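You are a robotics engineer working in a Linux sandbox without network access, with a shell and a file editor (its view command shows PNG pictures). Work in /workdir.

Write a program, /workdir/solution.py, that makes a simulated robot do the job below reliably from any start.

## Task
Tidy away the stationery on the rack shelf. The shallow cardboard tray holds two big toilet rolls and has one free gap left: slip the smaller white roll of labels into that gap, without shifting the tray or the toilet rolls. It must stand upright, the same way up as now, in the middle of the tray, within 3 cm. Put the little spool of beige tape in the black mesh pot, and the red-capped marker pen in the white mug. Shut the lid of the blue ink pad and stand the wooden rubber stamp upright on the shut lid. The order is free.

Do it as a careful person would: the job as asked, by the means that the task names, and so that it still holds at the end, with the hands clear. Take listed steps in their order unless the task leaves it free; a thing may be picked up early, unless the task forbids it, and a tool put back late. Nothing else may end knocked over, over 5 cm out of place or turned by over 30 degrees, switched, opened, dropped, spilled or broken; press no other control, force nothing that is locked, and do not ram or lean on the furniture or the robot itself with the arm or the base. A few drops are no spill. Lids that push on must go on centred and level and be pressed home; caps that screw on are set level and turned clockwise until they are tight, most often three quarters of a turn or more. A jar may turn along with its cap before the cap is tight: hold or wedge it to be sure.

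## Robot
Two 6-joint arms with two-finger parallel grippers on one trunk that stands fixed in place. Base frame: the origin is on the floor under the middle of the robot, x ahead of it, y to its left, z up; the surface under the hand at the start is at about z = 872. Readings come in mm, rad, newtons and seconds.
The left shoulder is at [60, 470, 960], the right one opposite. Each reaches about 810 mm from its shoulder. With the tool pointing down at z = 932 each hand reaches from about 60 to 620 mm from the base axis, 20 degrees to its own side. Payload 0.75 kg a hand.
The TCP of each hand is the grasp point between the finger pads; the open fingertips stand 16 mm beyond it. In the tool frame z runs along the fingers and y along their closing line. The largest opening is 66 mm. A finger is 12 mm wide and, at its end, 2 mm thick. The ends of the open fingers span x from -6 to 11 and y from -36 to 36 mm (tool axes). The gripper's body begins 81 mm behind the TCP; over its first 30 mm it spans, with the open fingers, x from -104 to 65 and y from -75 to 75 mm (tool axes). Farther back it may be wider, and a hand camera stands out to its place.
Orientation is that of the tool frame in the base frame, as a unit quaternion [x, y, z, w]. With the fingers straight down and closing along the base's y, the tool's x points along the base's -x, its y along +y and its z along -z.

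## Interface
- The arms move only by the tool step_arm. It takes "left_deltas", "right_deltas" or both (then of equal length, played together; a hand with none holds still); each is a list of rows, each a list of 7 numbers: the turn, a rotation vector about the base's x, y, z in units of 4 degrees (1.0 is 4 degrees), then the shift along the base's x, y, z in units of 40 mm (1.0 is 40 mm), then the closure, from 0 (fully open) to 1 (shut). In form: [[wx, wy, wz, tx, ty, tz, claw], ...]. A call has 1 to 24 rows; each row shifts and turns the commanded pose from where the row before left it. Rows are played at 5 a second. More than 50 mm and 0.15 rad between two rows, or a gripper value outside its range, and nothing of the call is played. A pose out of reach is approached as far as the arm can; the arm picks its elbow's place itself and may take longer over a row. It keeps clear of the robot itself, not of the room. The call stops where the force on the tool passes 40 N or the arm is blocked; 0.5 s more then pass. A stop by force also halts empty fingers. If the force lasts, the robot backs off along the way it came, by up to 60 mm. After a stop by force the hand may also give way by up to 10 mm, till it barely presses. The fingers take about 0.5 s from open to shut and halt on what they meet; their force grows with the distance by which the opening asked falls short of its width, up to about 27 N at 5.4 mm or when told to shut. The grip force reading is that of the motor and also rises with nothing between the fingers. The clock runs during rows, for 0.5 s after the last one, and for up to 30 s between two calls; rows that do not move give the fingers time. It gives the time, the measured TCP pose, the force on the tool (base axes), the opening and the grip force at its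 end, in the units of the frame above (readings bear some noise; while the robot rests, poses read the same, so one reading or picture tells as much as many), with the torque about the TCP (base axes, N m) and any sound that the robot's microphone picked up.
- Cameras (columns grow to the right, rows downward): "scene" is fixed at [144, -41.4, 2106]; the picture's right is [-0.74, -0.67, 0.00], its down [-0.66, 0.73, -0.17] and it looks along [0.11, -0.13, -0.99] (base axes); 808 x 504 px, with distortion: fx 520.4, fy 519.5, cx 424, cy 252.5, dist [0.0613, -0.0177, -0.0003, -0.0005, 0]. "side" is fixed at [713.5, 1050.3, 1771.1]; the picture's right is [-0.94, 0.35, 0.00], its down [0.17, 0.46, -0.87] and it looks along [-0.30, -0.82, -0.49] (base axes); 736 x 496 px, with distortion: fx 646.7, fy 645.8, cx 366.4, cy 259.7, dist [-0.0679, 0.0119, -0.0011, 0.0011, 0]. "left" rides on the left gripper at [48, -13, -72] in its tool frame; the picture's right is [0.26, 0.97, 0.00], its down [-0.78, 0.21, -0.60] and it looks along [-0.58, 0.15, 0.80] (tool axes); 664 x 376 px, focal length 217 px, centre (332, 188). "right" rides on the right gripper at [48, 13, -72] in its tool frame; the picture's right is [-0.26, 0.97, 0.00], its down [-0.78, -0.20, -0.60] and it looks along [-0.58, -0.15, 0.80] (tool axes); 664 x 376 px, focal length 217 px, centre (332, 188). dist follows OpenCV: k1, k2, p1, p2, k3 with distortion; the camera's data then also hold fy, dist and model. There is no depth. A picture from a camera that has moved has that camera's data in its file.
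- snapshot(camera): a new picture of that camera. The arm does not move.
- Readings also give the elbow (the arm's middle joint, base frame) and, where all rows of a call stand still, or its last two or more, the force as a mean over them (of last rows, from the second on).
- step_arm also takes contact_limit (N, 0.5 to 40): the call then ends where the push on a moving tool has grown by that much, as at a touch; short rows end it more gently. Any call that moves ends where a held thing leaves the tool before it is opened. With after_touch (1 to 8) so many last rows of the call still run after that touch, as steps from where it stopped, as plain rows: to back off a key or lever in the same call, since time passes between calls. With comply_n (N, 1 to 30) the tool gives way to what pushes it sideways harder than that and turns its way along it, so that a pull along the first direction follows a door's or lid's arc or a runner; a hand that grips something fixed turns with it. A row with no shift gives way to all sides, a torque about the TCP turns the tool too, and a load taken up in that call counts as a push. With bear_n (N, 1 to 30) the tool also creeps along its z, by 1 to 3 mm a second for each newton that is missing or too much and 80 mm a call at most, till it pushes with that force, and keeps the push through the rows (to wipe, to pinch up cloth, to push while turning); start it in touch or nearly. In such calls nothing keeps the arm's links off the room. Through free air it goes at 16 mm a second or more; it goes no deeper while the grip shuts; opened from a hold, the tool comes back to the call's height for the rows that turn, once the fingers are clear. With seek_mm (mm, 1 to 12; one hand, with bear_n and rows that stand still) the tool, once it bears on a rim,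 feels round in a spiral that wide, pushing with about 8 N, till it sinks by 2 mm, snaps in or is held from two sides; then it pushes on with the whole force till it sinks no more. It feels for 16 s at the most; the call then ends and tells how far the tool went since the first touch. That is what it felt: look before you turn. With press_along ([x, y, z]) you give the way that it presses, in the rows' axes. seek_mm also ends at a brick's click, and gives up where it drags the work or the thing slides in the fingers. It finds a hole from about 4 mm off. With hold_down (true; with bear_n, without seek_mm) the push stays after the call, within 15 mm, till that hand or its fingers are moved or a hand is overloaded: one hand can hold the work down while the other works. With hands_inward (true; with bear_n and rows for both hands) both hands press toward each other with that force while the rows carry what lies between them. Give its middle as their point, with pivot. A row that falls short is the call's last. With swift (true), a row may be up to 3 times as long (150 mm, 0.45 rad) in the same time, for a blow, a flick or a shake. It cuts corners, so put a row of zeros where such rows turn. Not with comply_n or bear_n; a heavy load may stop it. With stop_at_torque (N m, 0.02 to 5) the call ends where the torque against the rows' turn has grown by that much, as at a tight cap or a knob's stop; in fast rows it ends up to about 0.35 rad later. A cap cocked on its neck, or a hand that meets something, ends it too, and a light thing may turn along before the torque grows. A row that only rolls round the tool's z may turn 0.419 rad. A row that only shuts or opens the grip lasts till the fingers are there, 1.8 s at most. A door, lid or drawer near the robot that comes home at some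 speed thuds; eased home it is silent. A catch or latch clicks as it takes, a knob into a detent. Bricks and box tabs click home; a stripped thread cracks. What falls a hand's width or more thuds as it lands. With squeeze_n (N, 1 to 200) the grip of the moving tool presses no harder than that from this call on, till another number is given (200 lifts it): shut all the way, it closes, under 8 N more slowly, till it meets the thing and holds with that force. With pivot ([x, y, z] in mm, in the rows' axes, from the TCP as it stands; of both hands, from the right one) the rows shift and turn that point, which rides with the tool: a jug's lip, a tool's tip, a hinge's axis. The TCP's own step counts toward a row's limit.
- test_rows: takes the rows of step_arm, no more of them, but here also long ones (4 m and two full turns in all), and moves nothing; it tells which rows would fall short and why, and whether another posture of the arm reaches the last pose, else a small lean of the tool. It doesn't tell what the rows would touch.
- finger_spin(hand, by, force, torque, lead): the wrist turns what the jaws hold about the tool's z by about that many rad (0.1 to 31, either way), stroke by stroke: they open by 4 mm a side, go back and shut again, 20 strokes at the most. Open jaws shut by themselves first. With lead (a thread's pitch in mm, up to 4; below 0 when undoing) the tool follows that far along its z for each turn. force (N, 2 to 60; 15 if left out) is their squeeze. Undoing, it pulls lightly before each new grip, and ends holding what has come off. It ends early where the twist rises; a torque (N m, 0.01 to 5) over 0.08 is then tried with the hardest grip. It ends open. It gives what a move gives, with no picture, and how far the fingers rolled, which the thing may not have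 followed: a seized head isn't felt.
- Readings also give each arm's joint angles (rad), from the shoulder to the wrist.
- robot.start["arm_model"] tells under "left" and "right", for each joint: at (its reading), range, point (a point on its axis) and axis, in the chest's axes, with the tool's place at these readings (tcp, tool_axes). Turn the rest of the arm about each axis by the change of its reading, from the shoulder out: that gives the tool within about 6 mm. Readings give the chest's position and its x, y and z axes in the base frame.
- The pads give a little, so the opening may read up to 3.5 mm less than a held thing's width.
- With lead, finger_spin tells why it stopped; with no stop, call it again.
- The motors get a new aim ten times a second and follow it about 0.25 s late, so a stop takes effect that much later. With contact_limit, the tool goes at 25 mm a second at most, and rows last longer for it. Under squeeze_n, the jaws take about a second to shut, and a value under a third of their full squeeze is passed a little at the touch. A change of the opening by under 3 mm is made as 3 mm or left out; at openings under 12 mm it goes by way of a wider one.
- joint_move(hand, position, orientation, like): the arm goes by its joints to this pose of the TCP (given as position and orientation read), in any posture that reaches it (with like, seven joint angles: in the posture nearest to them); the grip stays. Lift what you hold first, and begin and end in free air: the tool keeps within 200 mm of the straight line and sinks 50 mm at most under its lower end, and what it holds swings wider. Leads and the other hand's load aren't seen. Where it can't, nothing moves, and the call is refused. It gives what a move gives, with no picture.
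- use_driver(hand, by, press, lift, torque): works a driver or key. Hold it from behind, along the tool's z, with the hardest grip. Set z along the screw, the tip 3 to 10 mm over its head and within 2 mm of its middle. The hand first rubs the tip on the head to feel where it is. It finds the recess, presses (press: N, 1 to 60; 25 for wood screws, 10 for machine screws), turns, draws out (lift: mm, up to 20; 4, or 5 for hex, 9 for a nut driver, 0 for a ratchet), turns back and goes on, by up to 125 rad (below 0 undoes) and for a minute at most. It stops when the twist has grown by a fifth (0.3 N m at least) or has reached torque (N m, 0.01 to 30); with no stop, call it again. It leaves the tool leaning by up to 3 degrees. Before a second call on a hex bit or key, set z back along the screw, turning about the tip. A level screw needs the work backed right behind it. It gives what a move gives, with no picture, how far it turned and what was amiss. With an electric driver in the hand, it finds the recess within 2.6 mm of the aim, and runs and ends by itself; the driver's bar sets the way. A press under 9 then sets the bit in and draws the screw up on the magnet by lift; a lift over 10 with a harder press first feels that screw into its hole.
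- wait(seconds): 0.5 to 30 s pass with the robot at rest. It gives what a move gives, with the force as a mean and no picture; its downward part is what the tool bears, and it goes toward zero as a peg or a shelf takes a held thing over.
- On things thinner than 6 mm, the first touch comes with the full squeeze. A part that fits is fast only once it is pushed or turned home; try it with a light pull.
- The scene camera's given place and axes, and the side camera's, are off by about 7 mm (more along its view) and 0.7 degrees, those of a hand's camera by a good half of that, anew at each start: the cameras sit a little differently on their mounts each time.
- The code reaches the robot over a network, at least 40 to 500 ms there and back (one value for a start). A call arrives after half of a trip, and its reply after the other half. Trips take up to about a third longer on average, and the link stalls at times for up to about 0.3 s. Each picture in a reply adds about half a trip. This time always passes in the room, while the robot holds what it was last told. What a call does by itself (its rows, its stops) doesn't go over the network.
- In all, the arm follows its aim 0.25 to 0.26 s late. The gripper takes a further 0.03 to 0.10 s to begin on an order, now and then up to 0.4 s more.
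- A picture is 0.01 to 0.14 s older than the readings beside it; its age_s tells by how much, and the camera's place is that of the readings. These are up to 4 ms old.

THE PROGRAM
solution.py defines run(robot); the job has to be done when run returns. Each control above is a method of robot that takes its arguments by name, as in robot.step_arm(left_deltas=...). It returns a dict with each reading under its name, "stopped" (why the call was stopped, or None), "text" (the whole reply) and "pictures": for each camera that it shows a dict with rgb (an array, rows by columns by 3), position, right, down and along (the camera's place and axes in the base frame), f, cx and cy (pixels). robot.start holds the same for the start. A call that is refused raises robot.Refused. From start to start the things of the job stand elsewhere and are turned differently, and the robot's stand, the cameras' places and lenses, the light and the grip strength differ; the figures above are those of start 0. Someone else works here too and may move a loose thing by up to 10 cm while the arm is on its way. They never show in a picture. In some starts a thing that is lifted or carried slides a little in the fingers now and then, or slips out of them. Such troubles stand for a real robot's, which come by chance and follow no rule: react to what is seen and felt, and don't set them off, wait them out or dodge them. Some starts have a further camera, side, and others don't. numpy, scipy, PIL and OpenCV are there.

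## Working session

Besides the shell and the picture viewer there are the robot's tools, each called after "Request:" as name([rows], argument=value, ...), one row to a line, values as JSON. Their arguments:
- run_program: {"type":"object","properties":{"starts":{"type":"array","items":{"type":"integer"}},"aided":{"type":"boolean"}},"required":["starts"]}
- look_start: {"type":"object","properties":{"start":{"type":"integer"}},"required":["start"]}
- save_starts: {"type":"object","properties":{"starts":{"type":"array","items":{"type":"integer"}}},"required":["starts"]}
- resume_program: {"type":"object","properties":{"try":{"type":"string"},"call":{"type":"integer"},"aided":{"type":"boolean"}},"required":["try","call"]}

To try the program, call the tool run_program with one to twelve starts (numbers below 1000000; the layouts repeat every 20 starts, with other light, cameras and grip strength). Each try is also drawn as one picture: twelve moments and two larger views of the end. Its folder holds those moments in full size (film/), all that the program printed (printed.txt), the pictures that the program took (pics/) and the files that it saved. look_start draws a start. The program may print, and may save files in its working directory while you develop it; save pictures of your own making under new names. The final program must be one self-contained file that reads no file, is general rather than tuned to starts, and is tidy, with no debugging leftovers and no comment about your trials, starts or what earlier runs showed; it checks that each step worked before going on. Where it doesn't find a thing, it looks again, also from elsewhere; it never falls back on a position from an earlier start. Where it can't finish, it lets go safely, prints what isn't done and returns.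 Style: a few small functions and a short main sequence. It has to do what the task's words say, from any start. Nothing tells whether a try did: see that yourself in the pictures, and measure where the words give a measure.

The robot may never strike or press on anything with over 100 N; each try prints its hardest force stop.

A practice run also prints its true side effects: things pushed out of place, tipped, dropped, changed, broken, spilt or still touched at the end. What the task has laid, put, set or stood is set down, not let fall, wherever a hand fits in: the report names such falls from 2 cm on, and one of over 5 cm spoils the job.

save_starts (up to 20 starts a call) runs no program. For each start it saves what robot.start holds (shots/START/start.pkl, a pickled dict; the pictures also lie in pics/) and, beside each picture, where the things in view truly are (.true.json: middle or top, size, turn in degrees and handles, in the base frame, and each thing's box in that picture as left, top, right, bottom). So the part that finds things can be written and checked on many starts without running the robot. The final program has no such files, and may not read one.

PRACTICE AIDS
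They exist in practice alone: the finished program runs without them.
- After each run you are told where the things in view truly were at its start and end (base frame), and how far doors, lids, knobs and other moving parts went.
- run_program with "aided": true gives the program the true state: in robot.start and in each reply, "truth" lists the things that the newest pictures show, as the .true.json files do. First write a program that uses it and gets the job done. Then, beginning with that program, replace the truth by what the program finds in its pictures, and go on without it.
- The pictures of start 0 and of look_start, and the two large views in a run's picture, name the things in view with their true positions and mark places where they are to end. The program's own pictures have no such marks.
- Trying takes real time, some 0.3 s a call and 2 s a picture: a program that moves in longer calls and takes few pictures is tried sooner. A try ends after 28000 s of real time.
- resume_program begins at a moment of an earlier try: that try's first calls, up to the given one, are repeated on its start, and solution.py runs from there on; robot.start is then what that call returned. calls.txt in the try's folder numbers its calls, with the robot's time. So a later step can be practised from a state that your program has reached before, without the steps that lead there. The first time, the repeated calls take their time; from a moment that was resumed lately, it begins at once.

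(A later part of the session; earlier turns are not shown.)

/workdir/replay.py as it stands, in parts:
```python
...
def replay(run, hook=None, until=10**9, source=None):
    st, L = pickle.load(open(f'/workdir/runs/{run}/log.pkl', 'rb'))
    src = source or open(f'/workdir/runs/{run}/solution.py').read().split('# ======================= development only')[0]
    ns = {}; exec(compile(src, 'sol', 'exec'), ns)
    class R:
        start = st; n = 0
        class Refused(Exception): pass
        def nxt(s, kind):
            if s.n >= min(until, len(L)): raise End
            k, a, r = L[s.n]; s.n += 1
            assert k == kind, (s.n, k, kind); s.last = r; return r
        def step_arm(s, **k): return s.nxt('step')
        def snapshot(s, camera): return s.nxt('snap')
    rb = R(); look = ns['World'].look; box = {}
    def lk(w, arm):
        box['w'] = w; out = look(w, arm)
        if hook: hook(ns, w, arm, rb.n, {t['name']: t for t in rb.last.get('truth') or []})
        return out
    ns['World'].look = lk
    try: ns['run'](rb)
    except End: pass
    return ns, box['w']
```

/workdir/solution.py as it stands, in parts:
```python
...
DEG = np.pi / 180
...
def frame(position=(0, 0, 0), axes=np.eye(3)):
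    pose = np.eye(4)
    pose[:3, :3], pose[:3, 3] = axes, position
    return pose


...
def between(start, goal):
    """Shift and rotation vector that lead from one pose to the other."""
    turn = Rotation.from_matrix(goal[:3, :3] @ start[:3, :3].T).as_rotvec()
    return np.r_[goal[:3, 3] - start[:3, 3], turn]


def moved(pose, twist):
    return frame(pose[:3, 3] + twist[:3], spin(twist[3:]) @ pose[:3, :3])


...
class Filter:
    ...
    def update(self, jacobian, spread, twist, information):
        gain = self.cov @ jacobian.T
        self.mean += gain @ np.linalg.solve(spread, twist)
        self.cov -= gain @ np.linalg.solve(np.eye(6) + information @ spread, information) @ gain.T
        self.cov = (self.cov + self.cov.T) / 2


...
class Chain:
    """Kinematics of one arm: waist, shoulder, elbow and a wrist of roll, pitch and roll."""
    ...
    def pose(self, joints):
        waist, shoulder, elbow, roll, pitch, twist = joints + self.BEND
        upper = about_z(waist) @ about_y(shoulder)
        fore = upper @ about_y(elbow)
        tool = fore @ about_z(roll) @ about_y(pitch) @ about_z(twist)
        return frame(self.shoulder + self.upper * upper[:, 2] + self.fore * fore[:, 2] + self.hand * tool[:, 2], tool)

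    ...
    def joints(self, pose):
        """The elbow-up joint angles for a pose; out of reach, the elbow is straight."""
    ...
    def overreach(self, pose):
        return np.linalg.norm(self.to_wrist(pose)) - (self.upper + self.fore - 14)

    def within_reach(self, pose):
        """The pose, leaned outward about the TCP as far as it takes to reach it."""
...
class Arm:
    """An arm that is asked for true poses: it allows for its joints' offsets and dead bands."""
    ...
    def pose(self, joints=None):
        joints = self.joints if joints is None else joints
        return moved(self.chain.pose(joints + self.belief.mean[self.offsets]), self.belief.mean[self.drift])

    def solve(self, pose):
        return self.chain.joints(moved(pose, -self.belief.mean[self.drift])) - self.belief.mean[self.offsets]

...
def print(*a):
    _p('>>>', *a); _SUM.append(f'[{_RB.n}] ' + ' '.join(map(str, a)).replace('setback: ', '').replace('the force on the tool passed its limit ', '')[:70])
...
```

Request:
run_program(starts=[2,4,5,6,7,8], aided=true)

```text
start 2: the program ran to its end; ended at 397 s after 236 calls; force stops 0; side effects: none; picture: runs/010_start2/film.png
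truly, at the start (base frame, mm): label roll middle [288.0, -322.0, 898.0], turned 85.0 degrees; delivery tray top [470.0, -296.0, 876.0], turned -90.0 degrees; tape roll on its spool middle [268.0, -213.0, 893.0], turned 137.0 degrees; pen pot middle [552.0, -27.0, 921.0], turned -157.0 degrees; marker pen middle [274.0, -516.0, 881.0], turned 87.0 degrees; mug middle [458.0, -516.0, 919.0], turned 174.0 degrees; ink pad lid middle [364.0, 80.0, 916.0], turned to 100.2 degrees (shut 0.0, open 180.0); rubber stamp middle [379.0, -5.0, 911.0], turned 173.0 degrees; ink pad middle [388.0, 122.0, 879.0], turned 150.0 degrees; toilet roll middle [470.0, -206.0, 925.0], turned -90.0 degrees; toilet roll middle [470.0, -386.0, 925.0], turned -90.0 degrees; cardboard tray middle [470.0, -296.0, 887.0], turned -90.0 degrees
truly, at the end (base frame, mm): label roll middle [458.0, -297.0, 902.0], turned 8.0 degrees; tape roll on its spool middle [546.0, -28.0, 896.0], turned 6.0 degrees; pen pot middle [552.0, -27.0, 921.0], turned -157.0 degrees; marker pen middle [475.0, -517.0, 946.0], turned 53.0 degrees; mug middle [458.0, -516.0, 919.0], turned 174.0 degrees; ink pad lid middle [388.0, 123.0, 887.0], turned to -0.0 degrees (shut 0.0, open 180.0); rubber stamp middle [388.0, 122.0, 928.0], turned 148.0 degrees; ink pad middle [388.0, 123.0, 879.0], turned 150.0 degrees; toilet roll middle [470.0, -386.0, 925.0], turned -90.0 degrees; cardboard tray middle [470.0, -296.0, 887.0], turned -90.0 degrees; toilet roll middle [470.0, -206.0, 925.0], turned -90.0 degrees
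truly, parts that move: ink pad lid turns from 0 (shut) to 180 (open) degrees: 100.2 at the start, -0 to 100.2 on the way, -0 at the end; bench scale tare button slides from 0 (shut) to 2 (open) mm: -0 at the start, -0 to -0 on the way, -0 at the end; scanner power switch turns from -10 (shut) to 10 (open) degrees: -10 at the start, -10 to -10 on the way, -10 at the end
[34] the label roll has slipped out of the fingers; [34] the label roll has to be taken again; [184] the marker pen has moved; [236] all done | real 355

start 4: the program ran to its end; ended at 901 s after 467 calls; force stops 0; side effects: none; picture: runs/010_start4/film.png
truly, at the start (base frame, mm): label roll middle [282.0, -330.0, 898.0], turned -145.0 degrees; delivery tray top [473.0, -306.0, 876.0], turned -91.0 degrees; tape roll on its spool middle [292.0, -196.0, 893.0], turned 164.0 degrees; pen pot middle [556.0, -24.0, 921.0], turned 170.0 degrees; marker pen middle [399.0, -560.0, 881.0], turned 138.0 degrees; mug middle [560.0, -551.0, 919.0], turned -36.0 degrees; ink pad lid middle [390.0, 105.0, 916.0], turned to 100.2 degrees (shut 0.0, open 180.0); rubber stamp middle [392.0, -70.0, 911.0], turned 170.0 degrees; ink pad middle [428.0, 74.0, 879.0], turned 51.0 degrees; toilet roll middle [472.0, -396.0, 925.0], turned -91.0 degrees; toilet roll middle [474.0, -216.0, 925.0], turned -91.0 degrees; cardboard tray middle [473.0, -306.0, 887.0], turned -91.0 degrees
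truly, at the end (base frame, mm): label roll middle [456.0, -305.0, 902.0], turned 131.0 degrees; delivery tray top [473.0, -306.0, 876.0], turned -91.0 degrees; tape roll on its spool middle [549.0, -28.0, 896.0], turned 24.0 degrees; pen pot middle [553.0, -24.0, 921.0], turned 171.0 degrees; marker pen middle [546.0, -539.0, 946.0], turned 52.0 degrees; mug middle [560.0, -551.0, 919.0], turned -36.0 degrees; ink pad lid middle [429.0, 73.0, 887.0], turned to -0.0 degrees (shut 0.0, open 180.0); rubber stamp middle [432.0, 72.0, 928.0], turned -132.0 degrees; ink pad middle [429.0, 73.0, 879.0], turned 50.0 degrees; toilet roll middle [472.0, -396.0, 925.0], turned -91.0 degrees; cardboard tray middle [473.0, -306.0, 887.0], turned -91.0 degrees; toilet roll middle [474.0, -216.0, 925.0], turned -91.0 degrees
truly, parts that move: ink pad lid turns from 0 (shut) to 180 (open) degrees: 100.2 at the start, -0 to 100.2 on the way, -0 at the end; bench scale tare button slides from 0 (shut) to 2 (open) mm: -0 at the start, -0 to -0 on the way, -0 at the end; soap pump slides from 0 (shut) to 13 (open) mm: -0 at the start, -0 to -0 on the way, -0 at the end; scanner power switch turns from -10 (shut) to 10 (open) degrees: -10 at the start, -10 to -10 on the way, -10 at the end
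holds the hand up; [124] something holds the hand up; [130] something holds the hand up; [138] the tape spool has to be taken again; [160] something holds the hand up; [168] something holds the hand up; [174] something holds the hand up; [182] something holds the hand up; [191] the tape spool has to be taken again; [211] no safe way to set the tape spool down; [213] no safe way to set the tape spool down; [224] something holds the hand up; [242] something holds the hand up; [251] the tape spool has to be taken again; [304] the ink pad has moved; [317] the ink pad has moved; [404] something holds the hand up; [410] something holds the hand up; [428] something holds the hand up; [467] all done | real 806

start 5: the program ran to its end; ended at 1339 s after 820 calls; force stops 0; side effects: none; picture: runs/010_start5/film.png
truly, at the start (base frame, mm): label roll middle [320.0, -336.0, 898.0], turned -107.0 degrees; delivery tray top [470.0, -289.0, 876.0], turned -90.0 degrees; tape roll on its spool middle [326.0, -239.0, 893.0], turned -180.0 degrees; pen pot middle [562.0, -16.0, 921.0], turned 169.0 degrees; marker pen middle [338.0, -511.0, 881.0], turned -5.0 degrees; mug middle [534.0, -562.0, 919.0], turned -22.0 degrees; ink pad lid middle [383.0, 26.0, 916.0], turned to 100.2 degrees (shut 0.0, open 180.0); rubber stamp middle [285.0, -150.0, 911.0], turned -88.0 degrees; ink pad middle [364.0, 71.0, 879.0], turned -158.0 degrees; toilet roll middle [470.0, -199.0, 925.0], turned -90.0 degrees; toilet roll middle [470.0, -379.0, 925.0], turned -90.0 degrees; cardboard tray middle [470.0, -289.0, 887.0], turned -90.0 degrees; day pad pack middle [660.0, -290.0, 914.0], turned -87.0 degrees; long pad pack middle [659.0, -146.0, 913.0], turned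 -92.0 degrees
truly, at the end (base frame, mm): label roll middle [454.0, -289.0, 902.0], turned -20.0 degrees; tape roll on its spool middle [557.0, -12.0, 896.0], turned -175.0 degrees; pen pot middle [562.0, -16.0, 921.0], turned 170.0 degrees; marker pen middle [530.0, -540.0, 946.0], turned -137.0 degrees; mug middle [534.0, -562.0, 919.0], turned -22.0 degrees; ink pad lid middle [364.0, 72.0, 887.0], turned to -0.0 degrees (shut 0.0, open 180.0); rubber stamp middle [278.0, -139.0, 911.0], turned -89.0 degrees; ink pad middle [364.0, 72.0, 879.0], turned -158.0 degrees; toilet roll middle [470.0, -379.0, 925.0], turned -90.0 degrees; cardboard tray middle [470.0, -289.0, 887.0], turned -90.0 degrees; toilet roll middle [470.0, -199.0, 925.0], turned -90.0 degrees
truly, parts that move: ink pad lid turns from 0 (shut) to 180 (open) degrees: 100.2 at the start, -0 to 100.2 on the way, -0 at the end; bench scale tare button slides from 0 (shut) to 2 (open) mm: -0 at the start, -0 to -0 on the way, -0 at the end; scanner power switch turns from -10 (shut) to 10 (open) degrees: -10 at the start, -10 to -10 on the way, -10 at the end
51] the stamp has slid in the fingers; [562] the stamp has to be taken again; [590] something holds the hand up; [606] the stamp has slid in the fingers; [624] the stamp has slid in the fingers; [640] the stamp has slid in the fingers; [651] the stamp has to be taken again; [684] something holds the hand up; [696] the stamp has slid in the fingers; [703] something holds the hand up; [709] something holds the hand up; [717] the stamp has to be taken again; [756] something holds the hand up; [774] the stamp has slid in the fingers; [787] the stamp has slid in the fingers; [801] the stamp has slid in the fingers; [811] the stamp has to be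 taken again; [820] not done: the stamp is not on the lid | real 1041

start 6: the program ran to its end; ended at 285 s after 191 calls; force stops 0; side effects: none; picture: runs/010_start6/film.png
truly, at the start (base frame, mm): label roll middle [340.0, -343.0, 898.0], turned 94.0 degrees; delivery tray top [470.0, -314.0, 876.0], turned -90.0 degrees; tape roll on its spool middle [274.0, -203.0, 893.0], turned 37.0 degrees; pen pot middle [540.0, -62.0, 921.0], turned -112.0 degrees; marker pen middle [405.0, -551.0, 881.0], turned -83.0 degrees; mug middle [497.0, -558.0, 919.0], turned 109.0 degrees; ink pad lid middle [358.0, 71.0, 916.0], turned to 100.2 degrees (shut 0.0, open 180.0); rubber stamp middle [303.0, -54.0, 911.0], turned 4.0 degrees; ink pad middle [367.0, 23.0, 879.0], turned 11.0 degrees; toilet roll middle [470.0, -224.0, 925.0], turned -90.0 degrees; toilet roll middle [470.0, -404.0, 925.0], turned -90.0 degrees; cardboard tray middle [470.0, -314.0, 887.0], turned -90.0 degrees; day pad pack middle [660.0, -315.0, 914.0], turned -87.0 degrees; long pad pack middle [659.0, -171.0, 913.0], turned -92.0 degrees
truly, at the end (base frame, mm): label roll middle [448.0, -312.0, 902.0], turned -98.0 degrees; tape roll on its spool middle [536.0, -69.0, 896.0], turned 23.0 degrees; pen pot middle [540.0, -62.0, 921.0], turned -112.0 degrees; marker pen middle [405.0, -551.0, 881.0], turned -83.0 degrees; mug middle [497.0, -558.0, 919.0], turned 109.0 degrees; ink pad lid middle [368.0, 20.0, 887.0], turned to -0.0 degrees (shut 0.0, open 180.0); rubber stamp middle [369.0, 21.0, 928.0], turned 12.0 degrees; ink pad middle [368.0, 20.0, 879.0], turned 11.0 degrees; toilet roll middle [470.0, -404.0, 925.0], turned -90.0 degrees;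 cardboard tray middle [470.0, -314.0, 887.0], turned -90.0 degrees; toilet roll middle [470.0, -224.0, 925.0], turned -90.0 degrees
truly, parts that move: ink pad lid turns from 0 (shut) to 180 (open) degrees: 100.2 at the start, -0 to 100.2 on the way, -0 at the end; bench scale tare button slides from 0 (shut) to 2 (open) mm: -0 at the start, -0 to -0 on the way, -0 at the end; scanner power switch turns from -10 (shut) to 10 (open) degrees: -10 at the start, -10 to -10 on the way, -10 at the end
[105] no safe way to take the stamp; [111] no safe way to take the stamp; [117] no safe way to take the stamp; [123] no safe way to take the stamp; [130] no safe way to take the marker pen; [131] no safe way to take the marker pen; [132] no safe way to take the marker pen; [133] no safe way to take the marker pen; [186] no safe way to take the marker pen; [187] no safe way to take the marker pen; [188] no safe way to take the marker pen; [190] no safe way to take the marker pen; [191] not done: the pen is not in the mug | real 284

start 7: the program ran to its end; ended at 361 s after 193 calls; force stops 0; side effects: none; picture: runs/010_start7/film.png
truly, at the start (base frame, mm): label roll middle [273.0, -349.0, 898.0], turned 161.0 degrees; delivery tray top [470.0, -320.0, 876.0], turned -90.0 degrees; tape roll on its spool middle [265.0, -257.0, 893.0], turned 32.0 degrees; pen pot middle [541.0, -103.0, 921.0], turned -80.0 degrees; marker pen middle [359.0, -388.0, 881.0], turned -94.0 degrees; mug middle [452.0, -538.0, 919.0], turned -176.0 degrees; ink pad lid middle [490.0, 91.0, 916.0], turned to 100.2 degrees (shut 0.0, open 180.0); rubber stamp middle [397.0, -76.0, 911.0], turned 50.0 degrees; ink pad middle [460.0, 52.0, 879.0], turned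 -37.0 degrees; toilet roll middle [470.0, -230.0, 925.0], turned -90.0 degrees; toilet roll middle [470.0, -410.0, 925.0], turned -90.0 degrees; cardboard tray middle [470.0, -320.0, 887.0], turned -90.0 degrees; day pad pack middle [660.0, -321.0, 914.0], turned -87.0 degrees
truly, at the end (base frame, mm): label roll middle [451.0, -320.0, 902.0], turned 172.0 degrees; tape roll on its spool middle [546.0, -111.0, 896.0], turned 11.0 degrees; pen pot middle [541.0, -103.0, 921.0], turned -80.0 degrees; marker pen middle [359.0, -388.0, 881.0], turned -94.0 degrees; mug middle [452.0, -538.0, 919.0], turned -176.0 degrees; ink pad lid middle [461.0, 50.0, 887.0], turned to -0.0 degrees (shut 0.0, open 180.0); rubber stamp middle [461.0, 49.0, 928.0], turned 136.0 degrees; ink pad middle [461.0, 50.0, 879.0], turned -37.0 degrees; toilet roll middle [470.0, -410.0, 925.0], turned -90.0 degrees; cardboard tray middle [470.0, -320.0, 887.0], turned -90.0 degrees; toilet roll middle [470.0, -230.0, 925.0], turned -90.0 degrees
truly, parts that move: ink pad lid turns from 0 (shut) to 180 (open) degrees: 100.2 at the start, -0 to 100.2 on the way, -0 at the end; bench scale tare button slides from 0 (shut) to 2 (open) mm: -0 at the start, -0 to -0 on the way, -0 at the end; soap pump slides from 0 (shut) to 13 (open) mm: -0 at the start, -0 to -0 on the way, -0 at the end
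[119] something holds the hand up; [172] no safe way to take the marker pen; [174] no safe way to take the marker pen; [175] no safe way to take the marker pen; [176] no safe way to take the marker pen; [188] no safe way to take the marker pen; [190] no safe way to take the marker pen; [191] no safe way to take the marker pen; [192] no safe way to take the marker pen; [193] not done: the pen is not in the mug | real 309

start 8: the program ran to its end; ended at 648 s after 323 calls; force stops 1, the hardest at 40 N; side effects: ink pad was pushed out of place; picture: runs/010_start8/film.png
truly, at the start (base frame, mm): label roll middle [299.0, -302.0, 898.0], turned 140.0 degrees; delivery tray top [470.0, -280.0, 876.0], turned -90.0 degrees; tape roll on its spool middle [275.0, -158.0, 893.0], turned 0.0 degrees; pen pot middle [533.0, -31.0, 921.0], turned -104.0 degrees; marker pen middle [313.0, -517.0, 881.0], turned -25.0 degrees; mug middle [516.0, -576.0, 919.0], turned -149.0 degrees; ink pad lid middle [346.0, 115.0, 916.0], turned to 100.2 degrees (shut 0.0, open 180.0); rubber stamp middle [350.0, -85.0, 911.0], turned -79.0 degrees; ink pad middle [309.0, 147.0, 879.0], turned -131.0 degrees; toilet roll middle [470.0, -370.0, 925.0], turned -90.0 degrees; toilet roll middle [470.0, -190.0, 925.0], turned -90.0 degrees; cardboard tray middle [470.0, -280.0, 887.0], turned -90.0 degrees; day pad pack middle [660.0, -281.0, 914.0], turned -87.0 degrees; family pad pack middle [619.0, 255.0, 924.0], turned -93.0 degrees
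truly, at the end (base frame, mm): label roll middle [447.0, -278.0, 902.0], turned -46.0 degrees; tape roll on its spool middle [524.0, -35.0, 896.0], turned -20.0 degrees; pen pot middle [533.0, -31.0, 921.0], turned -104.0 degrees; marker pen middle [532.0, -563.0, 946.0], turned -45.0 degrees; mug middle [516.0, -576.0, 919.0], turned -149.0 degrees; ink pad lid middle [378.0, 169.0, 874.0], turned to 180.0 degrees (shut 0.0, open 180.0); rubber stamp middle [373.0, 170.0, 914.0], turned -150.0 degrees; ink pad middle [347.0, 235.0, 879.0], turned -155.0 degrees; toilet roll middle [470.0, -370.0, 925.0], turned -90.0 degrees; cardboard tray middle [470.0, -280.0, 887.0], turned -90.0 degrees; toilet roll middle [470.0, -190.0, 925.0], turned -90.0 degrees; family pad pack middle [619.0, 255.0, 924.0], turned -93.0 degrees
truly, parts that move: ink pad lid turns from 0 (shut) to 180 (open) degrees: 100.2 at the start, 100.2 to 180 on the way, 180 at the end; bench scale tare button slides from 0 (shut) to 2 (open) mm: -0 at the start, -0 to -0 on the way, -0 at the end; soap pump slides from 0 (shut) to 13 (open) mm: -0 at the start, -0 to -0 on the way, -0 at the end; scanner power switch turns from -10 (shut) to 10 (open) degrees: -10 at the start, -10 to -10 on the way, -10 at the end
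[73] stopped in row 1 (right hand): at 40 N (the readings are from after th; [78] something holds the hand up; [83] something holds the hand up; [88] something holds the hand up; [96] the tape spool has to be taken again; [123] something holds the hand up; [127] the tape spool has slipped out of the fingers; [127] the tape spool has to be taken again; [174] the tape spool has slid in the fingers; [323] all done | real 601
```

```bash
cd /workdir && grep -n -A60 "== tape" runs/010_start4/dbg.txt | cut -c1-170 | head -64
```

```text
47:== tape spool: right tool z [ 22.  26. -94.] q [ 50.  -5. 126.  -1.  39.  -1.] (20s)
48-[51] r3 [ 291. -196.  983.] w66 1s: ink  .59/.7@100 labe .57/.9 mesh .61/1.0 tape .82/1.0 stam .85/1.0
49-        T tape [ 292. -196.  893.] tilt 0/0 err [-1.9  0.2  0. ] | mesh [556. -24. 921.] tilt 0/0 err [-1.   1.8 -0.2]
50-   [52] grip 18 -> 17.8
51-[54] r3 [ 291. -195.  948.] w18 1s: labe .63/.6 mesh .52/.5 tape .83/.9 stam .76/.5
52-        T tape [ 292. -196.  893.] tilt 0/0 err [-1.6  0.1  0.1] | mesh [556. -24. 921.] tilt 0/0 err [-1.   2.  -0.2]
53-   [55] settle x1 err [ 0.1 -0.4  1.8] F[ 3. -0.  7.]
54-   [59] settle x3 err [0.  0.5 1. ] F[-3.  1.  8.]
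55-[60] r3 [ 290. -195.  924.] w18 1s: labe .56/.3 mesh .59/.5 tape .72/.7 stam .72/.5
56-        T tape [ 292. -196.  893.] tilt 1/0 err [-1.4 -0.3  0.1] | mesh [556. -24. 921.] tilt 0/0 err [-0.9  2.1 -0.1]
57-   [61] grip 0 -> 5.8
58-[63] r3 [ 290. -199.  933.] w6 1s: tape .75/.7 labe .50/.6 mesh .53/.3
59-        T tape [ 292. -200.  902.] tilt 2/1 err [-2.1 -0.1  0.2] | mesh [556. -24. 921.] tilt 0/0 err [-1.   2.2 -0.1]
60-[66] r3 [ 494.   48. 1068.] w6 1s: tape .58/.7 mesh .59/.9
61-        T tape [ 499.   63. 1044.] tilt 35/35 err [-2.   1.6 -1.4] | mesh [556. -24. 921.] tilt 0/0 err [-3.1  2.8 -0.1]
62-      plan 182.4 [-0.23, 0.27, -0.16, -2.49, -2.06, 4.14]
63->>> setback: no safe way to set the tape spool down
64-[68] r3 [ 490.   46. 1077.] w6 1s: tape .58/.7 mesh .59/.9
65-        T tape [ 495.   61. 1053.] tilt 35/35 err [-2.   1.  -1.5] | mesh [556. -24. 921.] tilt 0/0 err [-3.3  2.5 -0.1]
66-      plan 186.2 [0.77, 0.33, -0.3, 11.98, 9.84, 9.66]
67->>> setback: no safe way to set the tape spool down
68-[69] r3 [ 490.   46. 1077.] w6 2s: tape .58/.7 mesh .59/1.0
69-        T tape [ 494.   61. 1053.] tilt 35/35 err [-1.3  1.  -0.9] | mesh [556. -24. 921.] tilt 0/0 err [-3.5  2.6 -0.1]
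70-      plan 40.6 [0.01, 0.09, -0.25, 10.88, -1.61, 38.05]
71->>> setback: something holds the hand up
72-[74] r3 [ 490.   48. 1074.] w6 1s: tape .58/.7 mesh .58/.9
73-        T tape [ 495.   63. 1049.] tilt 34/35 err [-1.8  1.4 -0.9] | mesh [556. -24. 921.] tilt 0/0 err [-3.5  2.7 -0.1]
74-      plan 184.6 [-0.47, 0.27, -0.24, -4.61, 4.06, 14.08]
75->>> setback: no safe way to set the tape spool down
76-   [77] settle x2 err [ 0.2  0.3 -0.3] F[ 2. -1.  5.]
77-   [79] settle x1 err [0.3 0.7 0.7] F[1. 3. 7.]
78-   [80] grip 18 -> 17.8
79-   [83] grip 66.0 -> 66.0
80->>> setback: the tape spool has to be taken again
81-[85] r3 [ 304. -180. 1043.] w66 1s: toil .75/.3 toil .63/.5 ink  .65/.7@100 labe .58/1.0 mesh .44/1.0 tape .89/1.0 stam .85/1.0
82-        T tape [ 291. -197.  893.] tilt 0/1 err [-2.1  0.1  0.8] | mesh [556. -24. 921.] tilt 0/0 err [-1.1  1.8 -0.1]
83-      plan 187.9 [-0.03, 0.39, -0.25, 5.32, 4.63, 4.94]
84-      plan 186.6 [-0.58, 0.29, -0.16, 0.81, -1.87, 3.77]
85-      plan 29.4 [-2.5, 0.02, -0.03, 4.17, 3.54, 37.35]
86:== tape spool: right tool z [-49.   0. -87.] q [  40.   19.   96.   17.   88. -146.] (9s)
87-[88] r3 [ 289. -199.  987.] w66 1s: tape .87/.8
88-        T tape [ 291. -197.  893.] tilt 0/1 err [-1.9  0.3  0.4] | mesh [556. -24. 921.] tilt 0/0 err [-1.2  1.8 -0.1]
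89-   [89] grip 18 -> 17.8
90-[91] r3 [ 290. -197.  950.] w18 1s: tape .83/1.0
91-        T tape [ 291. -197.  893.] tilt 0/1 err [-1.7  0.5  0.4] | mesh [556. -24. 921.] tilt 0/0 err [-1.2  1.8 -0.1]
92-   [92] settle x1 err [ 0.3  0.3 -0.7] F[3. 2. 6.]
93-   [95] settle x2 err [-0.1  0.6  1. ] F[12. 10.  2.]
94-[96] r3 [ 289. -196.  924.] w18 1s: tape .68/.8
95-        T tape [ 291. -197.  893.] tilt 0/1 err [-1.4  0.5  0.3] | mesh [556. -24. 921.] tilt 0/0 err [-1.2  1.8 -0.1]
96-   [97] grip 0 -> 5.5
97-[99] r3 [ 289. -198.  937.] w6 1s: tape .74/.7
98-        T tape [ 291. -199.  905.] tilt 1/1 err [-2.2  1.6  0.2] | mesh [556. -24. 921.] tilt 0/0 err [-1.2  1.8 -0.1]
99-[103] r3 [ 496.   47. 1072.] w6 1s: tape .60/.7 mesh .59/.9
100-        T tape [ 495.   61. 1046.] tilt 31/31 err [-0.5  2.  -0.8] | mesh [556. -24. 921.] tilt 0/0 err [-2.8  2.2 -0.1]
101-      plan 29.0 [-2.41, 0.03, -0.06, 4.56, 3.01, 36.5]
102-   [105] settle x1 err [-0.6 -0.4  1.6] F[-7. -6. -8.]
103-[106] r3 [ 555.  -20. 1080.] w6 1s: tape .60/.7
104-        T tape [ 561.  -16. 1051.] tilt 16/15 err [-0.6  0.6 -0.8] | mesh [556. -24. 921.] tilt 0/0 err [-2.8  2.2 -0.1]
105->>> setback: something holds the hand up
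106-[110] r3 [ 490.   45. 1075.] w6 1s: tape .61/.7 mesh .57/1.0
107-        T tape [ 490.   60. 1049.] tilt 32/31 err [-0.9  1.4 -0.9] | mesh [556. -24. 921.] tilt 0/0 err [-3.2  2.3 -0.1]
108-      plan 29.1 [-2.38, 0.04, -0.06, 4.06, 3.36, 36.53]
109-   [113] settle x2 err [ 0.4  1.5 -0. ] F[28. 25. 10.]
110-[114] r3 [ 555.  -18. 1078.] w6 1s: tape .57/.7
```

```bash
cd /workdir && grep -n -m1 -A50 "== stamp" runs/010_start5/dbg.txt | cut -c1-170 | head -64
```

```text
124:== stamp: right tool z [ 25.  32. -91.] q [ 54.  -2. 121.  -1.  39.   2.] (3s)
125-[136] r3 [ 288. -148.  996.] w66 1s: toil .55/.3 ink  .87/.6@0 labe .75/.5 mesh .50/1.0 stam .78/.8
126-        T stam [ 285. -150.  911.] tilt 0/0 err [ 1.5  0.3 -0.2] | ink  [364.  72. 879.] tilt 0/0 err [-1.   2.3  0.6]
127-   [137] grip 56 -> 55.6
128-[139] r3 [ 289. -147.  962.] w56 1s: ink  .85/.5@0 labe .65/.4 mesh .46/.7 stam .68/.9
129-        T stam [ 285. -150.  911.] tilt 0/0 err [ 1.4  0.2 -0.2] | ink  [364.  72. 879.] tilt 0/0 err [-1.   2.3  0.6]
130-   [140] settle x1 err [ 0.2 -0.1  0.4] F[3. 2. 6.]
131-   [142] settle x1 err [ 0.7 -0.2  0.1] F[0. 2. 7.]
132-[143] r3 [ 289. -147.  937.] w56 1s: ink  .83/.5@0 mesh .52/.7 stam .65/1.0
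133-        T stam [ 285. -150.  911.] tilt 0/0 err [ 1.3  0.4 -0.2] | ink  [364.  72. 879.] tilt 0/0 err [-1.   2.3  0.6]
134-   [144] grip 0 -> 27.8
135-[146] r3 [ 289. -149.  951.] w28 1s: stam .62/.8 labe .54/.3 mesh .42/.3
136-        T stam [ 285. -152.  925.] tilt 1/1 err [1.5 0.5 0. ] | ink  [364.  72. 879.] tilt 0/0 err [-1.   2.3  0.6]
137-[149] r3 [ 283.  120. 1073.] w28 2s: stam .58/.8 ink  .86/1.0@0
138-        T stam [ 276.  127. 1049.] tilt 24/24 err [-1.6  0.7  0.5] | ink  [364.  72. 879.] tilt 0/0 err [-0.8  1.1  0.6]
139-      plan 4.1 [-2.46]
140-   [151] settle x1 err [0.6 0.8 0.2] F[ 8. 16.  2.]
141-[152] r3 [ 369.   76. 1065.] w28 2s: stam .64/.8 mesh .42/.8
142-        T stam [ 367.   76. 1039.] tilt 12/12 err [0.1 2.5 0.5] | ink  [364.  72. 879.] tilt 0/0 err [-0.4  1.5  0.6]
143-   [155] settle x3 err [ 0.9 -1.1  0.4] F[15. 30.  6.]
144-[156] r3 [ 370.   74. 1027.] w28 1s: stam .72/.8 mesh .60/.5
145-        T stam [ 367.   73. 1002.] tilt 7/7 err [ 0.1  1.7 -0.3] | ink  [364.  72. 879.] tilt 0/0 err [-0.1  1.5  0.6]
146-   [159] settle x3 err [-0.2 -0.  -1.4] F[-13. -28. -10.]
147-[160] r3 [368.  75. 991.] w28 1s: stam .79/.8 ink  .64/.3@0
148-        T stam [364.  73. 965.] tilt 3/3 err [-0.2  1.3  1.2] | ink  [364.  72. 879.] tilt 0/0 err [0.9 2.2 0.6]
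149-   [161] settle x1 err [-1.6  0.3  1. ] F[-4. -6.  2.]
150-[162] r3 [368.  76. 965.] w28 1s: stam .83/.8 ink  .66/.4@0
151-        T stam [364.  73. 939.] tilt 1/2 err [-1.1  1.6  1. ] | ink  [364.  72. 879.] tilt 0/0 err [1.3 2.4 0.6]
152->>> setback: the stamp has slid in the fingers
153-[165] r3 [ 285.  117. 1065.] w28 1s: stam .58/.8 ink  .86/1.0@0
154-        T stam [ 277.  122. 1040.] tilt 23/23 err [-0.9  1.4  1.4] | ink  [364.  72. 879.] tilt 0/0 err [0.1 1.3 0.5]
155-      plan 4.1 [-2.45]
156-   [167] settle x1 err [-0.2  0.3  1. ] F[ 7. 16.  0.]
157-[168] r3 [ 369.   76. 1066.] w28 1s: stam .64/.8 mesh .41/.8
158-        T stam [ 367.   77. 1039.] tilt 12/12 err [0.1 1.5 1.1] | ink  [364.  72. 879.] tilt 0/0 err [0.1 1.7 0.5]
159->>> setback: something holds the hand up
160-[174] r3 [ 282.  118. 1063.] w28 1s: stam .57/.8 ink  .86/1.0@0
161-        T stam [ 274.  124. 1038.] tilt 23/23 err [-0.8  0.7  1.3] | ink  [364.  72. 879.] tilt 0/0 err [-0.3  1.4  0.5]
162-      plan 4.1 [-2.46]
163-   [178] settle x3 err [-0.6  0.8  2.8] F[10. 19.  5.]
164-[179] r3 [ 368.   76. 1067.] w28 1s: stam .64/.8 mesh .43/.8
165-        T stam [ 366.   77. 1041.] tilt 12/12 err [-0.2  1.8  0.9] | ink  [364.  72. 879.] tilt 0/0 err [-0.2  1.7  0.5]
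166->>> setback: something holds the hand up
167-[184] r3 [ 282.  118. 1066.] w28 1s: stam .58/.8 ink  .86/1.0@0
168-        T stam [ 273.  124. 1041.] tilt 23/23 err [-0.4  0.7  1.4] | ink  [364.  72. 879.] tilt 0/0 err [-0.1  1.3  0.5]
169-      plan 4.0 [-2.47]
170-   [188] settle x3 err [-0.4  0.3  1.6] F[ 0.  2. -5.]
171-[189] r3 [ 369.   75. 1066.] w28 1s: stam .63/.8 mesh .43/.8
172-        T stam [ 366.   76. 1040.] tilt 12/12 err [0.1 2.2 0.6] | ink  [364.  72. 879.] tilt 0/0 err [0.1 1.6 0.5]
173->>> setback: the stamp has slid in the fingers
174-   [191] settle x1 err [ 0.2 -0.7  0.3] F[2. 1. 6.]
```

```bash
cd /workdir && cat > r2.py <<'EOF'
from replay import *
import replay as rp
run=sys.argv[1]; until=int(sys.argv[2]); lo=int(sys.argv[3])
src=open(f'/workdir/runs/{run}/solution.py').read().split('# ======================= development only')[0]
src+='''
_line=Arm.line
def line(s,goal,pace=20):
    p0=s.pose(); q0=s.joints.copy(); w0=s.wind_up.copy()
    _line(s,goal,pace); g=s.chain.within_reach(goal); e=between(g,s.pose())
    if s.robot.n>=%d and (np.linalg.norm(e[:3])>2.5 or np.linalg.norm(between(p0,g)[:3])<12): print(s.robot.n,'move',between(p0,g)[:3],'err',e[:3],'over %%.1f'%%s.chain.overreach(s.chain.pose(s.joints)),'dq want',np.degrees(s.solve(g)-q0).round(1),'dq err',np.degrees(s.joints-s.solve(g)).round(1),'q3 %%.0f'%%np.degrees(s.joints[2]))
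Arm.line=line
'''%lo
replay(run,None,until,src)
EOF
export OMP_NUM_THREADS=1; (python r2.py 010_start4 132 64 > /tmp/a.txt 2>&1 &); python r2.py 010_start5 190 148 2>&1 | cut -c1-200; sleep 20; cut -c1-200 /tmp/a.txt
```

```text
setback: the label roll has moved
151 move [-0.8  0.9  2. ] err [0.6 0.8 0.2] over -1.2 dq want [ 0.2  0.1 -0.4 -0.4  0.1  0.2] dq err [ 0.1  0.2 -0.3 -0.5 -0.   0.2] q3 37
153 move [ -0.3  -0.9 -37.7] err [-2.4 -0.9  1.2] over -3.4 dq want [-0.4  2.9  0.4  1.3  1.4  0.5] dq err [ 0.1 -1.   1.6  0.1 -0.8  0.3] q3 39
154 move [ 2.4  0.9 -1.2] err [ 1.8  1.9 -1.1] over -0.2 dq want [-0.1  1.  -1.6 -0.1  0.8 -0.3] dq err [-0.   0.7 -1.1 -0.1  0.1  0. ] q3 36
155 move [-1.8 -1.9  1.1] err [ 0.9 -1.1  0.4] over -1.6 dq want [ 0.  -0.7  1.1  0.1 -0.1 -0. ] dq err [-0.1 -0.1  0.2  0.  -0.   0. ] q3 37
157 move [ -1.8   1.3 -34.9] err [-0.6 -0.5  4.4] over -1.8 dq want [ 0.3  3.3 -0.3 -0.3  1.   0.9] dq err [ 0.  -0.7  0.5 -0.1 -0.3  0.1] q3 37
158 move [ 0.6  0.5 -4.4] err [-0.6 -0.5 -2.7] over -2.3 dq want [-0.   0.7 -0.5  0.1  0.3 -0.1] dq err [ 0.  -0.3  1.  -0.1 -0.5  0.1] q3 38
159 move [0.6 0.5 2.7] err [-0.2 -0.  -1.4] over -1.3 dq want [-0.   0.3 -1.   0.1  0.5 -0.1] dq err [ 0.   0.1  0.1 -0.  -0.  -0. ] q3 37
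setback: the stamp has slid in the fingers
163 move [ 0.   0.  99.3] err [ 2.   2.4 -1.4] over 1.9 dq want [ 0.  -8.4 -0.8 -0.2 -2.  -2.5] dq err [-0.1  1.4 -2.4  0.1  1.1 -0.6] q3 34
167 move [ 1.2 -0.7  2.6] err [-0.2  0.3  1. ] over -1.9 dq want [-0.1 -0.1 -0.2 -0.1  0.  -0. ] dq err [ 0.1 -0.1  0.1 -0.1 -0.2  0. ] q3 38
169 move [  0.3  -0.7 -38.4] err [-0.5 -1.   3.2] over -4.4 dq want [-0.4  3.1  0.2  1.4  1.5  0.6] dq err [ 0.1 -1.4  2.2 -0.5 -1.6  0.9] q3 40
170 move [ 0.5  1.  -3.2] err [-0.3  0.4 -2.2] over -1.6 dq want [-0.1  1.4 -2.2  0.5  1.6 -0.9] dq err [-0.   0.2 -0.   0.1  0.  -0.3] q3 37
171 move [ 0.3 -0.4  2.2] err [0.4 0.  4.7] over -0.1 dq want [ 0.  -0.2 -0.  -0.1  0.   0.3] dq err [-0.1  0.2 -1.3  0.4  0.8 -0.4] q3 36
setback: something holds the hand up
176 move [0.3 1.4 2. ] err [ 0.3 -0.5  3.6] over -1.0 dq want [ 0.   0.5 -1.3  0.   0.6 -0.3] dq err [-0.   0.  -0.7  0.   0.5 -0.4] q3 37
177 move [-0.3  0.5 -3.6] err [ 0.5  1.2 -3.5] over -2.1 dq want [ 0.   0.   0.6 -0.  -0.4  0.4] dq err [ 0.   0.2  0.3 -0.1 -0.4  0.1] q3 38
178 move [-0.5 -1.2  3.5] err [-0.6  0.8  2.8] over -0.3 dq want [-0.  -0.2 -0.3  0.1  0.5 -0.1] dq err [ 0.2  0.4 -1.2 -0.2  0.7  0.2] q3 36
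180 move [  1.   -0.9 -40.2] err [-1.4 -1.2 -2.6] over -3.3 dq want [-0.4  2.8  1.1  1.   0.8  0.5] dq err [-0.  -0.6  1.4  0.3 -0.6  0.2] q3 39
181 move [1.4 1.2 2.6] err [2.  0.4 7.5] over -0.8 dq want [ 0.   0.6 -1.4 -0.3  0.6 -0.3] dq err [-0.1 -0.3 -0.6 -0.3 -0.2 -0.5] q3 37
setback: something holds the hand up
182 move [ 0.   0.  29.6] err [ 0.8  0.6 -6.1] over -1.3 dq want [-0.  -2.8  0.5 -0.1 -1.7 -0.6] dq err [ 0.   0.6 -0.1 -0.2  0.1  0.6] q3 37
186 move [1.8 1.3 2.4] err [0.9 0.6 3.3] over -0.9 dq want [-0.   0.6 -1.5 -0.2  0.5 -0.1] dq err [ 0.   0.2 -0.8 -0.3  0.2  0.1] q3 37
187 move [-0.9 -0.6 -3.3] err [-0.4 -0.  -2.6] over -2.4 dq want [-0.1 -0.2  0.7  0.3 -0.2 -0.1] dq err [-0.  -0.1  0.5  0.1 -0.2  0. ] q3 38
188 move [0.4 0.  2.6] err [-0.4  0.3  1.6] over -1.7 dq want [ 0.   0.1 -0.5 -0.1  0.3 -0. ] dq err [-0.1 -0.1 -0.1  0.3 -0.  -0. ] q3 37
setback: the stamp has slid in the fingers
setback: no safe way to set the tape spool down
setback: no safe way to set the tape spool down
71 move [ 1.5 -1.3 -1.1] err [ 0.7 -0.  -5.2] over -1.8 dq want [-0.  -0.4  1.1 -0.6 -0.9  0.5] dq err [-0.2 -0.2  1.4  0.4 -1.1 -0.4] q3 37
72 move [-0.7  0.   5.2] err [-0.  -1.9 10.7] over 1.9 dq want [ 0.2  0.2 -1.4 -0.4  1.1  0.4] dq err [-0.2 -0.  -1.8  0.2  1.3 -0.2] q3 34
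setback: something holds the hand up
setback: no safe way to set the tape spool down
76 move [   1.9    0.9 -113.9] err [ 1.9 -1.3  1. ] over -242.6 dq want [ -0.1   6.3  15.9  -0.1 -21.9  -0.4] dq err [-0.3 -0.1 -0.1 -0.2  0.2 -0.5] q3 121
77 move [-1.9  1.3 -1. ] err [ 0.2  0.3 -0.3] over -243.3 dq want [ 0.3  0.1  0.1  0.2 -0.2  0.5] dq err [-0.   0.1  0.   0.1 -0.1  0.1] q3 121
78 move [-0.2 -0.3 -8.7] err [-0.5  0.9  0.2] over -246.6 dq want [ 0.   0.8  1.  -0.1 -1.7 -0.1] dq err [ 0.2  0.1 -0.2 -0.1  0.3  0. ] q3 122
79 move [ 0.5 -0.9 -6.2] err [0.3 0.7 0.7] over -249.7 dq want [-0.2  0.5  0.9  0.1 -1.5 -0. ] dq err [-0.1  0.  -0.1  0.3  0.  -0.4] q3 122
setback: the tape spool has to be taken again
92 move [ -0.1   0.9 -11.9] err [ 0.3  0.3 -0.7] over -139.3 dq want [ 0.2  0.9  1.  -0.1 -1.8 -0.4] dq err [ 0.1 -0.   0.1 -0.1 -0.3  0.3] q3 95
93 move [-0.3 -0.3 -8.3] err [0.4 0.9 0.5] over -141.3 dq want [-0.1  0.7  0.7  0.1 -1.1 -0.8] dq err [ 0.1  0.  -0.2 -0.  -0.  -0. ] q3 95
94 move [-0.4 -0.9 -6.5] err [-0.5  0.8  1. ] over -143.1 dq want [-0.1  0.5  0.7  0.  -0.9 -0.3] dq err [-0.1  0.1 -0.2  0.4  0.3 -0.4] q3 96
95 move [ 0.5 -0.8 -1. ] err [-0.1  0.6  1. ] over -143.7 dq want [ 0.1 -0.1  0.2 -0.4 -0.3  0.4] dq err [ 0.1 -0.2 -0.   0.  -0.1  0.3] q3 96
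98 move [ 0.  0. 15.] err [-0.5 -0.7 -2.7] over -139.9 dq want [ 0.  -1.1 -1.4 -0.   2.4  0.8] dq err [-0.   0.3  0.2 -0.  -0.1 -0.3] q3 95
105 move [2.7 0.4 1.8] err [-0.6 -0.4  1.6] over -0.2 dq want [-0.   0.1 -0.2 -0.4 -0.7 -0.1] dq err [-0.1 -0.2  0.1  0.2  0.  -0.2] q3 36
107 move [  0.5   0.  -39. ] err [ 1.4 -1.3 -4.8] over -0.8 dq want [ 0.   3.1 -0.3 -0.2  2.1 -0. ] dq err [-0.1  0.1  0.6 -0.4 -0.4 -0.5] q3 37
108 move [-1.4  1.3  4.8] err [0.4 1.5 6.4] over 1.8 dq want [ 0.1 -0.1 -0.6  0.4  0.4  0.5] dq err [ 0.1  0.4 -1.8  0.1  0.8  0.4] q3 34
setback: something holds the hand up
112 move [  1.4  -0.9 -10.6] err [  1.4  -1.  -11.2] over -0.9 dq want [ 0.   0.1  1.4 -0.6 -0.7  0.1] dq err [-0.1  0.6  0.6 -0.2 -0.  -0.1] q3 37
113 move [-1.4  1.  11.2] err [ 0.4  1.5 -0. ] over -0.3 dq want [ 0.1 -0.6 -0.6  0.2  0.   0.1] dq err [-0.   0.1  0.1  0.3 -0.5  0.1] q3 36
117 move [  0.5   1.4 -33. ] err [0.8 0.2 4.6] over 0.6 dq want [ 0.   2.9 -0.4  0.1  1.   0.3] dq err [-0.1 -0.  -0.6  0.1  0.2 -0.2] q3 35
118 move [-0.8 -0.2 -4.6] err [-0.6 -0.7 -6.9] over -1.5 dq want [ 0.1  0.   0.6 -0.1 -0.2  0.2] dq err [-0.  -0.   1.1  0.1 -0.6 -0.1] q3 37
setback: something holds the hand up
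119 move [ 0.   0.  49.8] err [1.8 1.1 2.3] over 1.9 dq want [-0.  -3.5 -1.1  0.  -0.6  0. ] dq err [ 0.1  0.9 -1.9 -0.4  0.8  0.2] q3 34
123 move [ 1.9  0.1 -0.3] err [0.8 0.7 3.3] over 0.3 dq want [ 0.1  0.2 -0.1 -0.8 -0.4  0.4] dq err [-0.1  0.  -0.4  0.4 -0.2 -0.2] q3 36
124 move [-0.8 -0.7 -3.3] err [ 0.  -2.1 -4.9] over -0.4 dq want [ 0.1 -0.   0.4 -0.4  0.2  0.2] dq err [-0.   0.2  0.2 -0.4  0.6 -0.3] q3 36
setback: something holds the hand up
128 move [0.1 2.5 2.3] err [-0.3 -1.   3.8] over -0.1 dq want [ 0.3  0.3 -0.7 -0.4 -0.1  0.4] dq err [-0.1 -0.3 -0.1  0.2  0.2 -0.3] q3 36
129 move [ 0.3  1.  -3.8] err [ 0.8  0.2 -1.8] over -0.5 dq want [ 0.1  0.3  0.1 -0.2 -0.2  0.3] dq err [-0.   0.1  0.3  0.  -0.4  0. ] q3 36
130 move [-0.8 -0.2  1.8] err [0.7 0.3 4.4] over 1.7 dq want [ 0.  -0.1 -0.3 -0.   0.4 -0. ] dq err [ 0.   0.5 -1.7 -0.2  0.9 -0. ] q3 34
setback: something holds the hand up
```

```bash
cd /workdir && cat > id5.py <<'EOF'
import pickle,sys,numpy as np
np.set_printoptions(precision=2,suppress=True,linewidth=200)
run=sys.argv[1]; lo,hi=int(sys.argv[2]),int(sys.argv[3])
ns={}; exec(open('solution.py').read().split('# ======================= development only')[0],ns); globals().update(ns)
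st,L=pickle.load(open(f'runs/{run}/log.pkl','rb'))
side='right'; ch=Chain(st['arm_model'][side],np.array(st['chest position']))
print(ch.upper,ch.fore,ch.hand, st['arm_model'][side]['range'])
P=lambda r: frame(r[side+'_position'],Rotation.from_quat(r[side+'_orientation']).as_matrix())
aim=P(st); qa0=None
for n,(k,a,r) in enumerate(L,1):
    if k!='step' or side+'_deltas' not in a: continue
    mx=-1e9
    for row in a[side+'_deltas']:
        aim=moved(aim,np.r_[np.array(row[3:6])*40,np.array(row[:3])*4*DEG]); mx=max(mx,ch.overreach(aim))
    if r['stopped']: aim=P(r)
    qa=ch.joints(aim); q=ch.joints(P(r))
    extra=[l for l in r['text'].split('\n') if not l.startswith(('time','left','right','chest','truth','stops so far'))]
    if lo<=n<=hi: print(n,len(a[side+'_deltas']),'over %.1f max %.1f'%(ch.overreach(aim),mx),'aim',np.degrees(qa[1:3]),'q',np.degrees(q[1:3]),'lag',np.degrees(qa-q).round(1),'read',np.degrees(r[side+'_joint angles'][1:3]), ' '.join(extra)[:80])
    if n>hi: break
EOF
python id5.py 010_start5 138 190
```

```text
Traceback (most recent call last):
  File "/workdir/id5.py", line 5, in <module>
    st,L=pickle.load(open(f'runs/{run}/log.pkl','rb'))
                     ~~~~^^^^^^^^^^^^^^^^^^^^^^^^^^^^
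FileNotFoundError: [Errno 2] No such file or directory: 'runs/<function run at 0x7ff7359d8540>/log.pkl'
```

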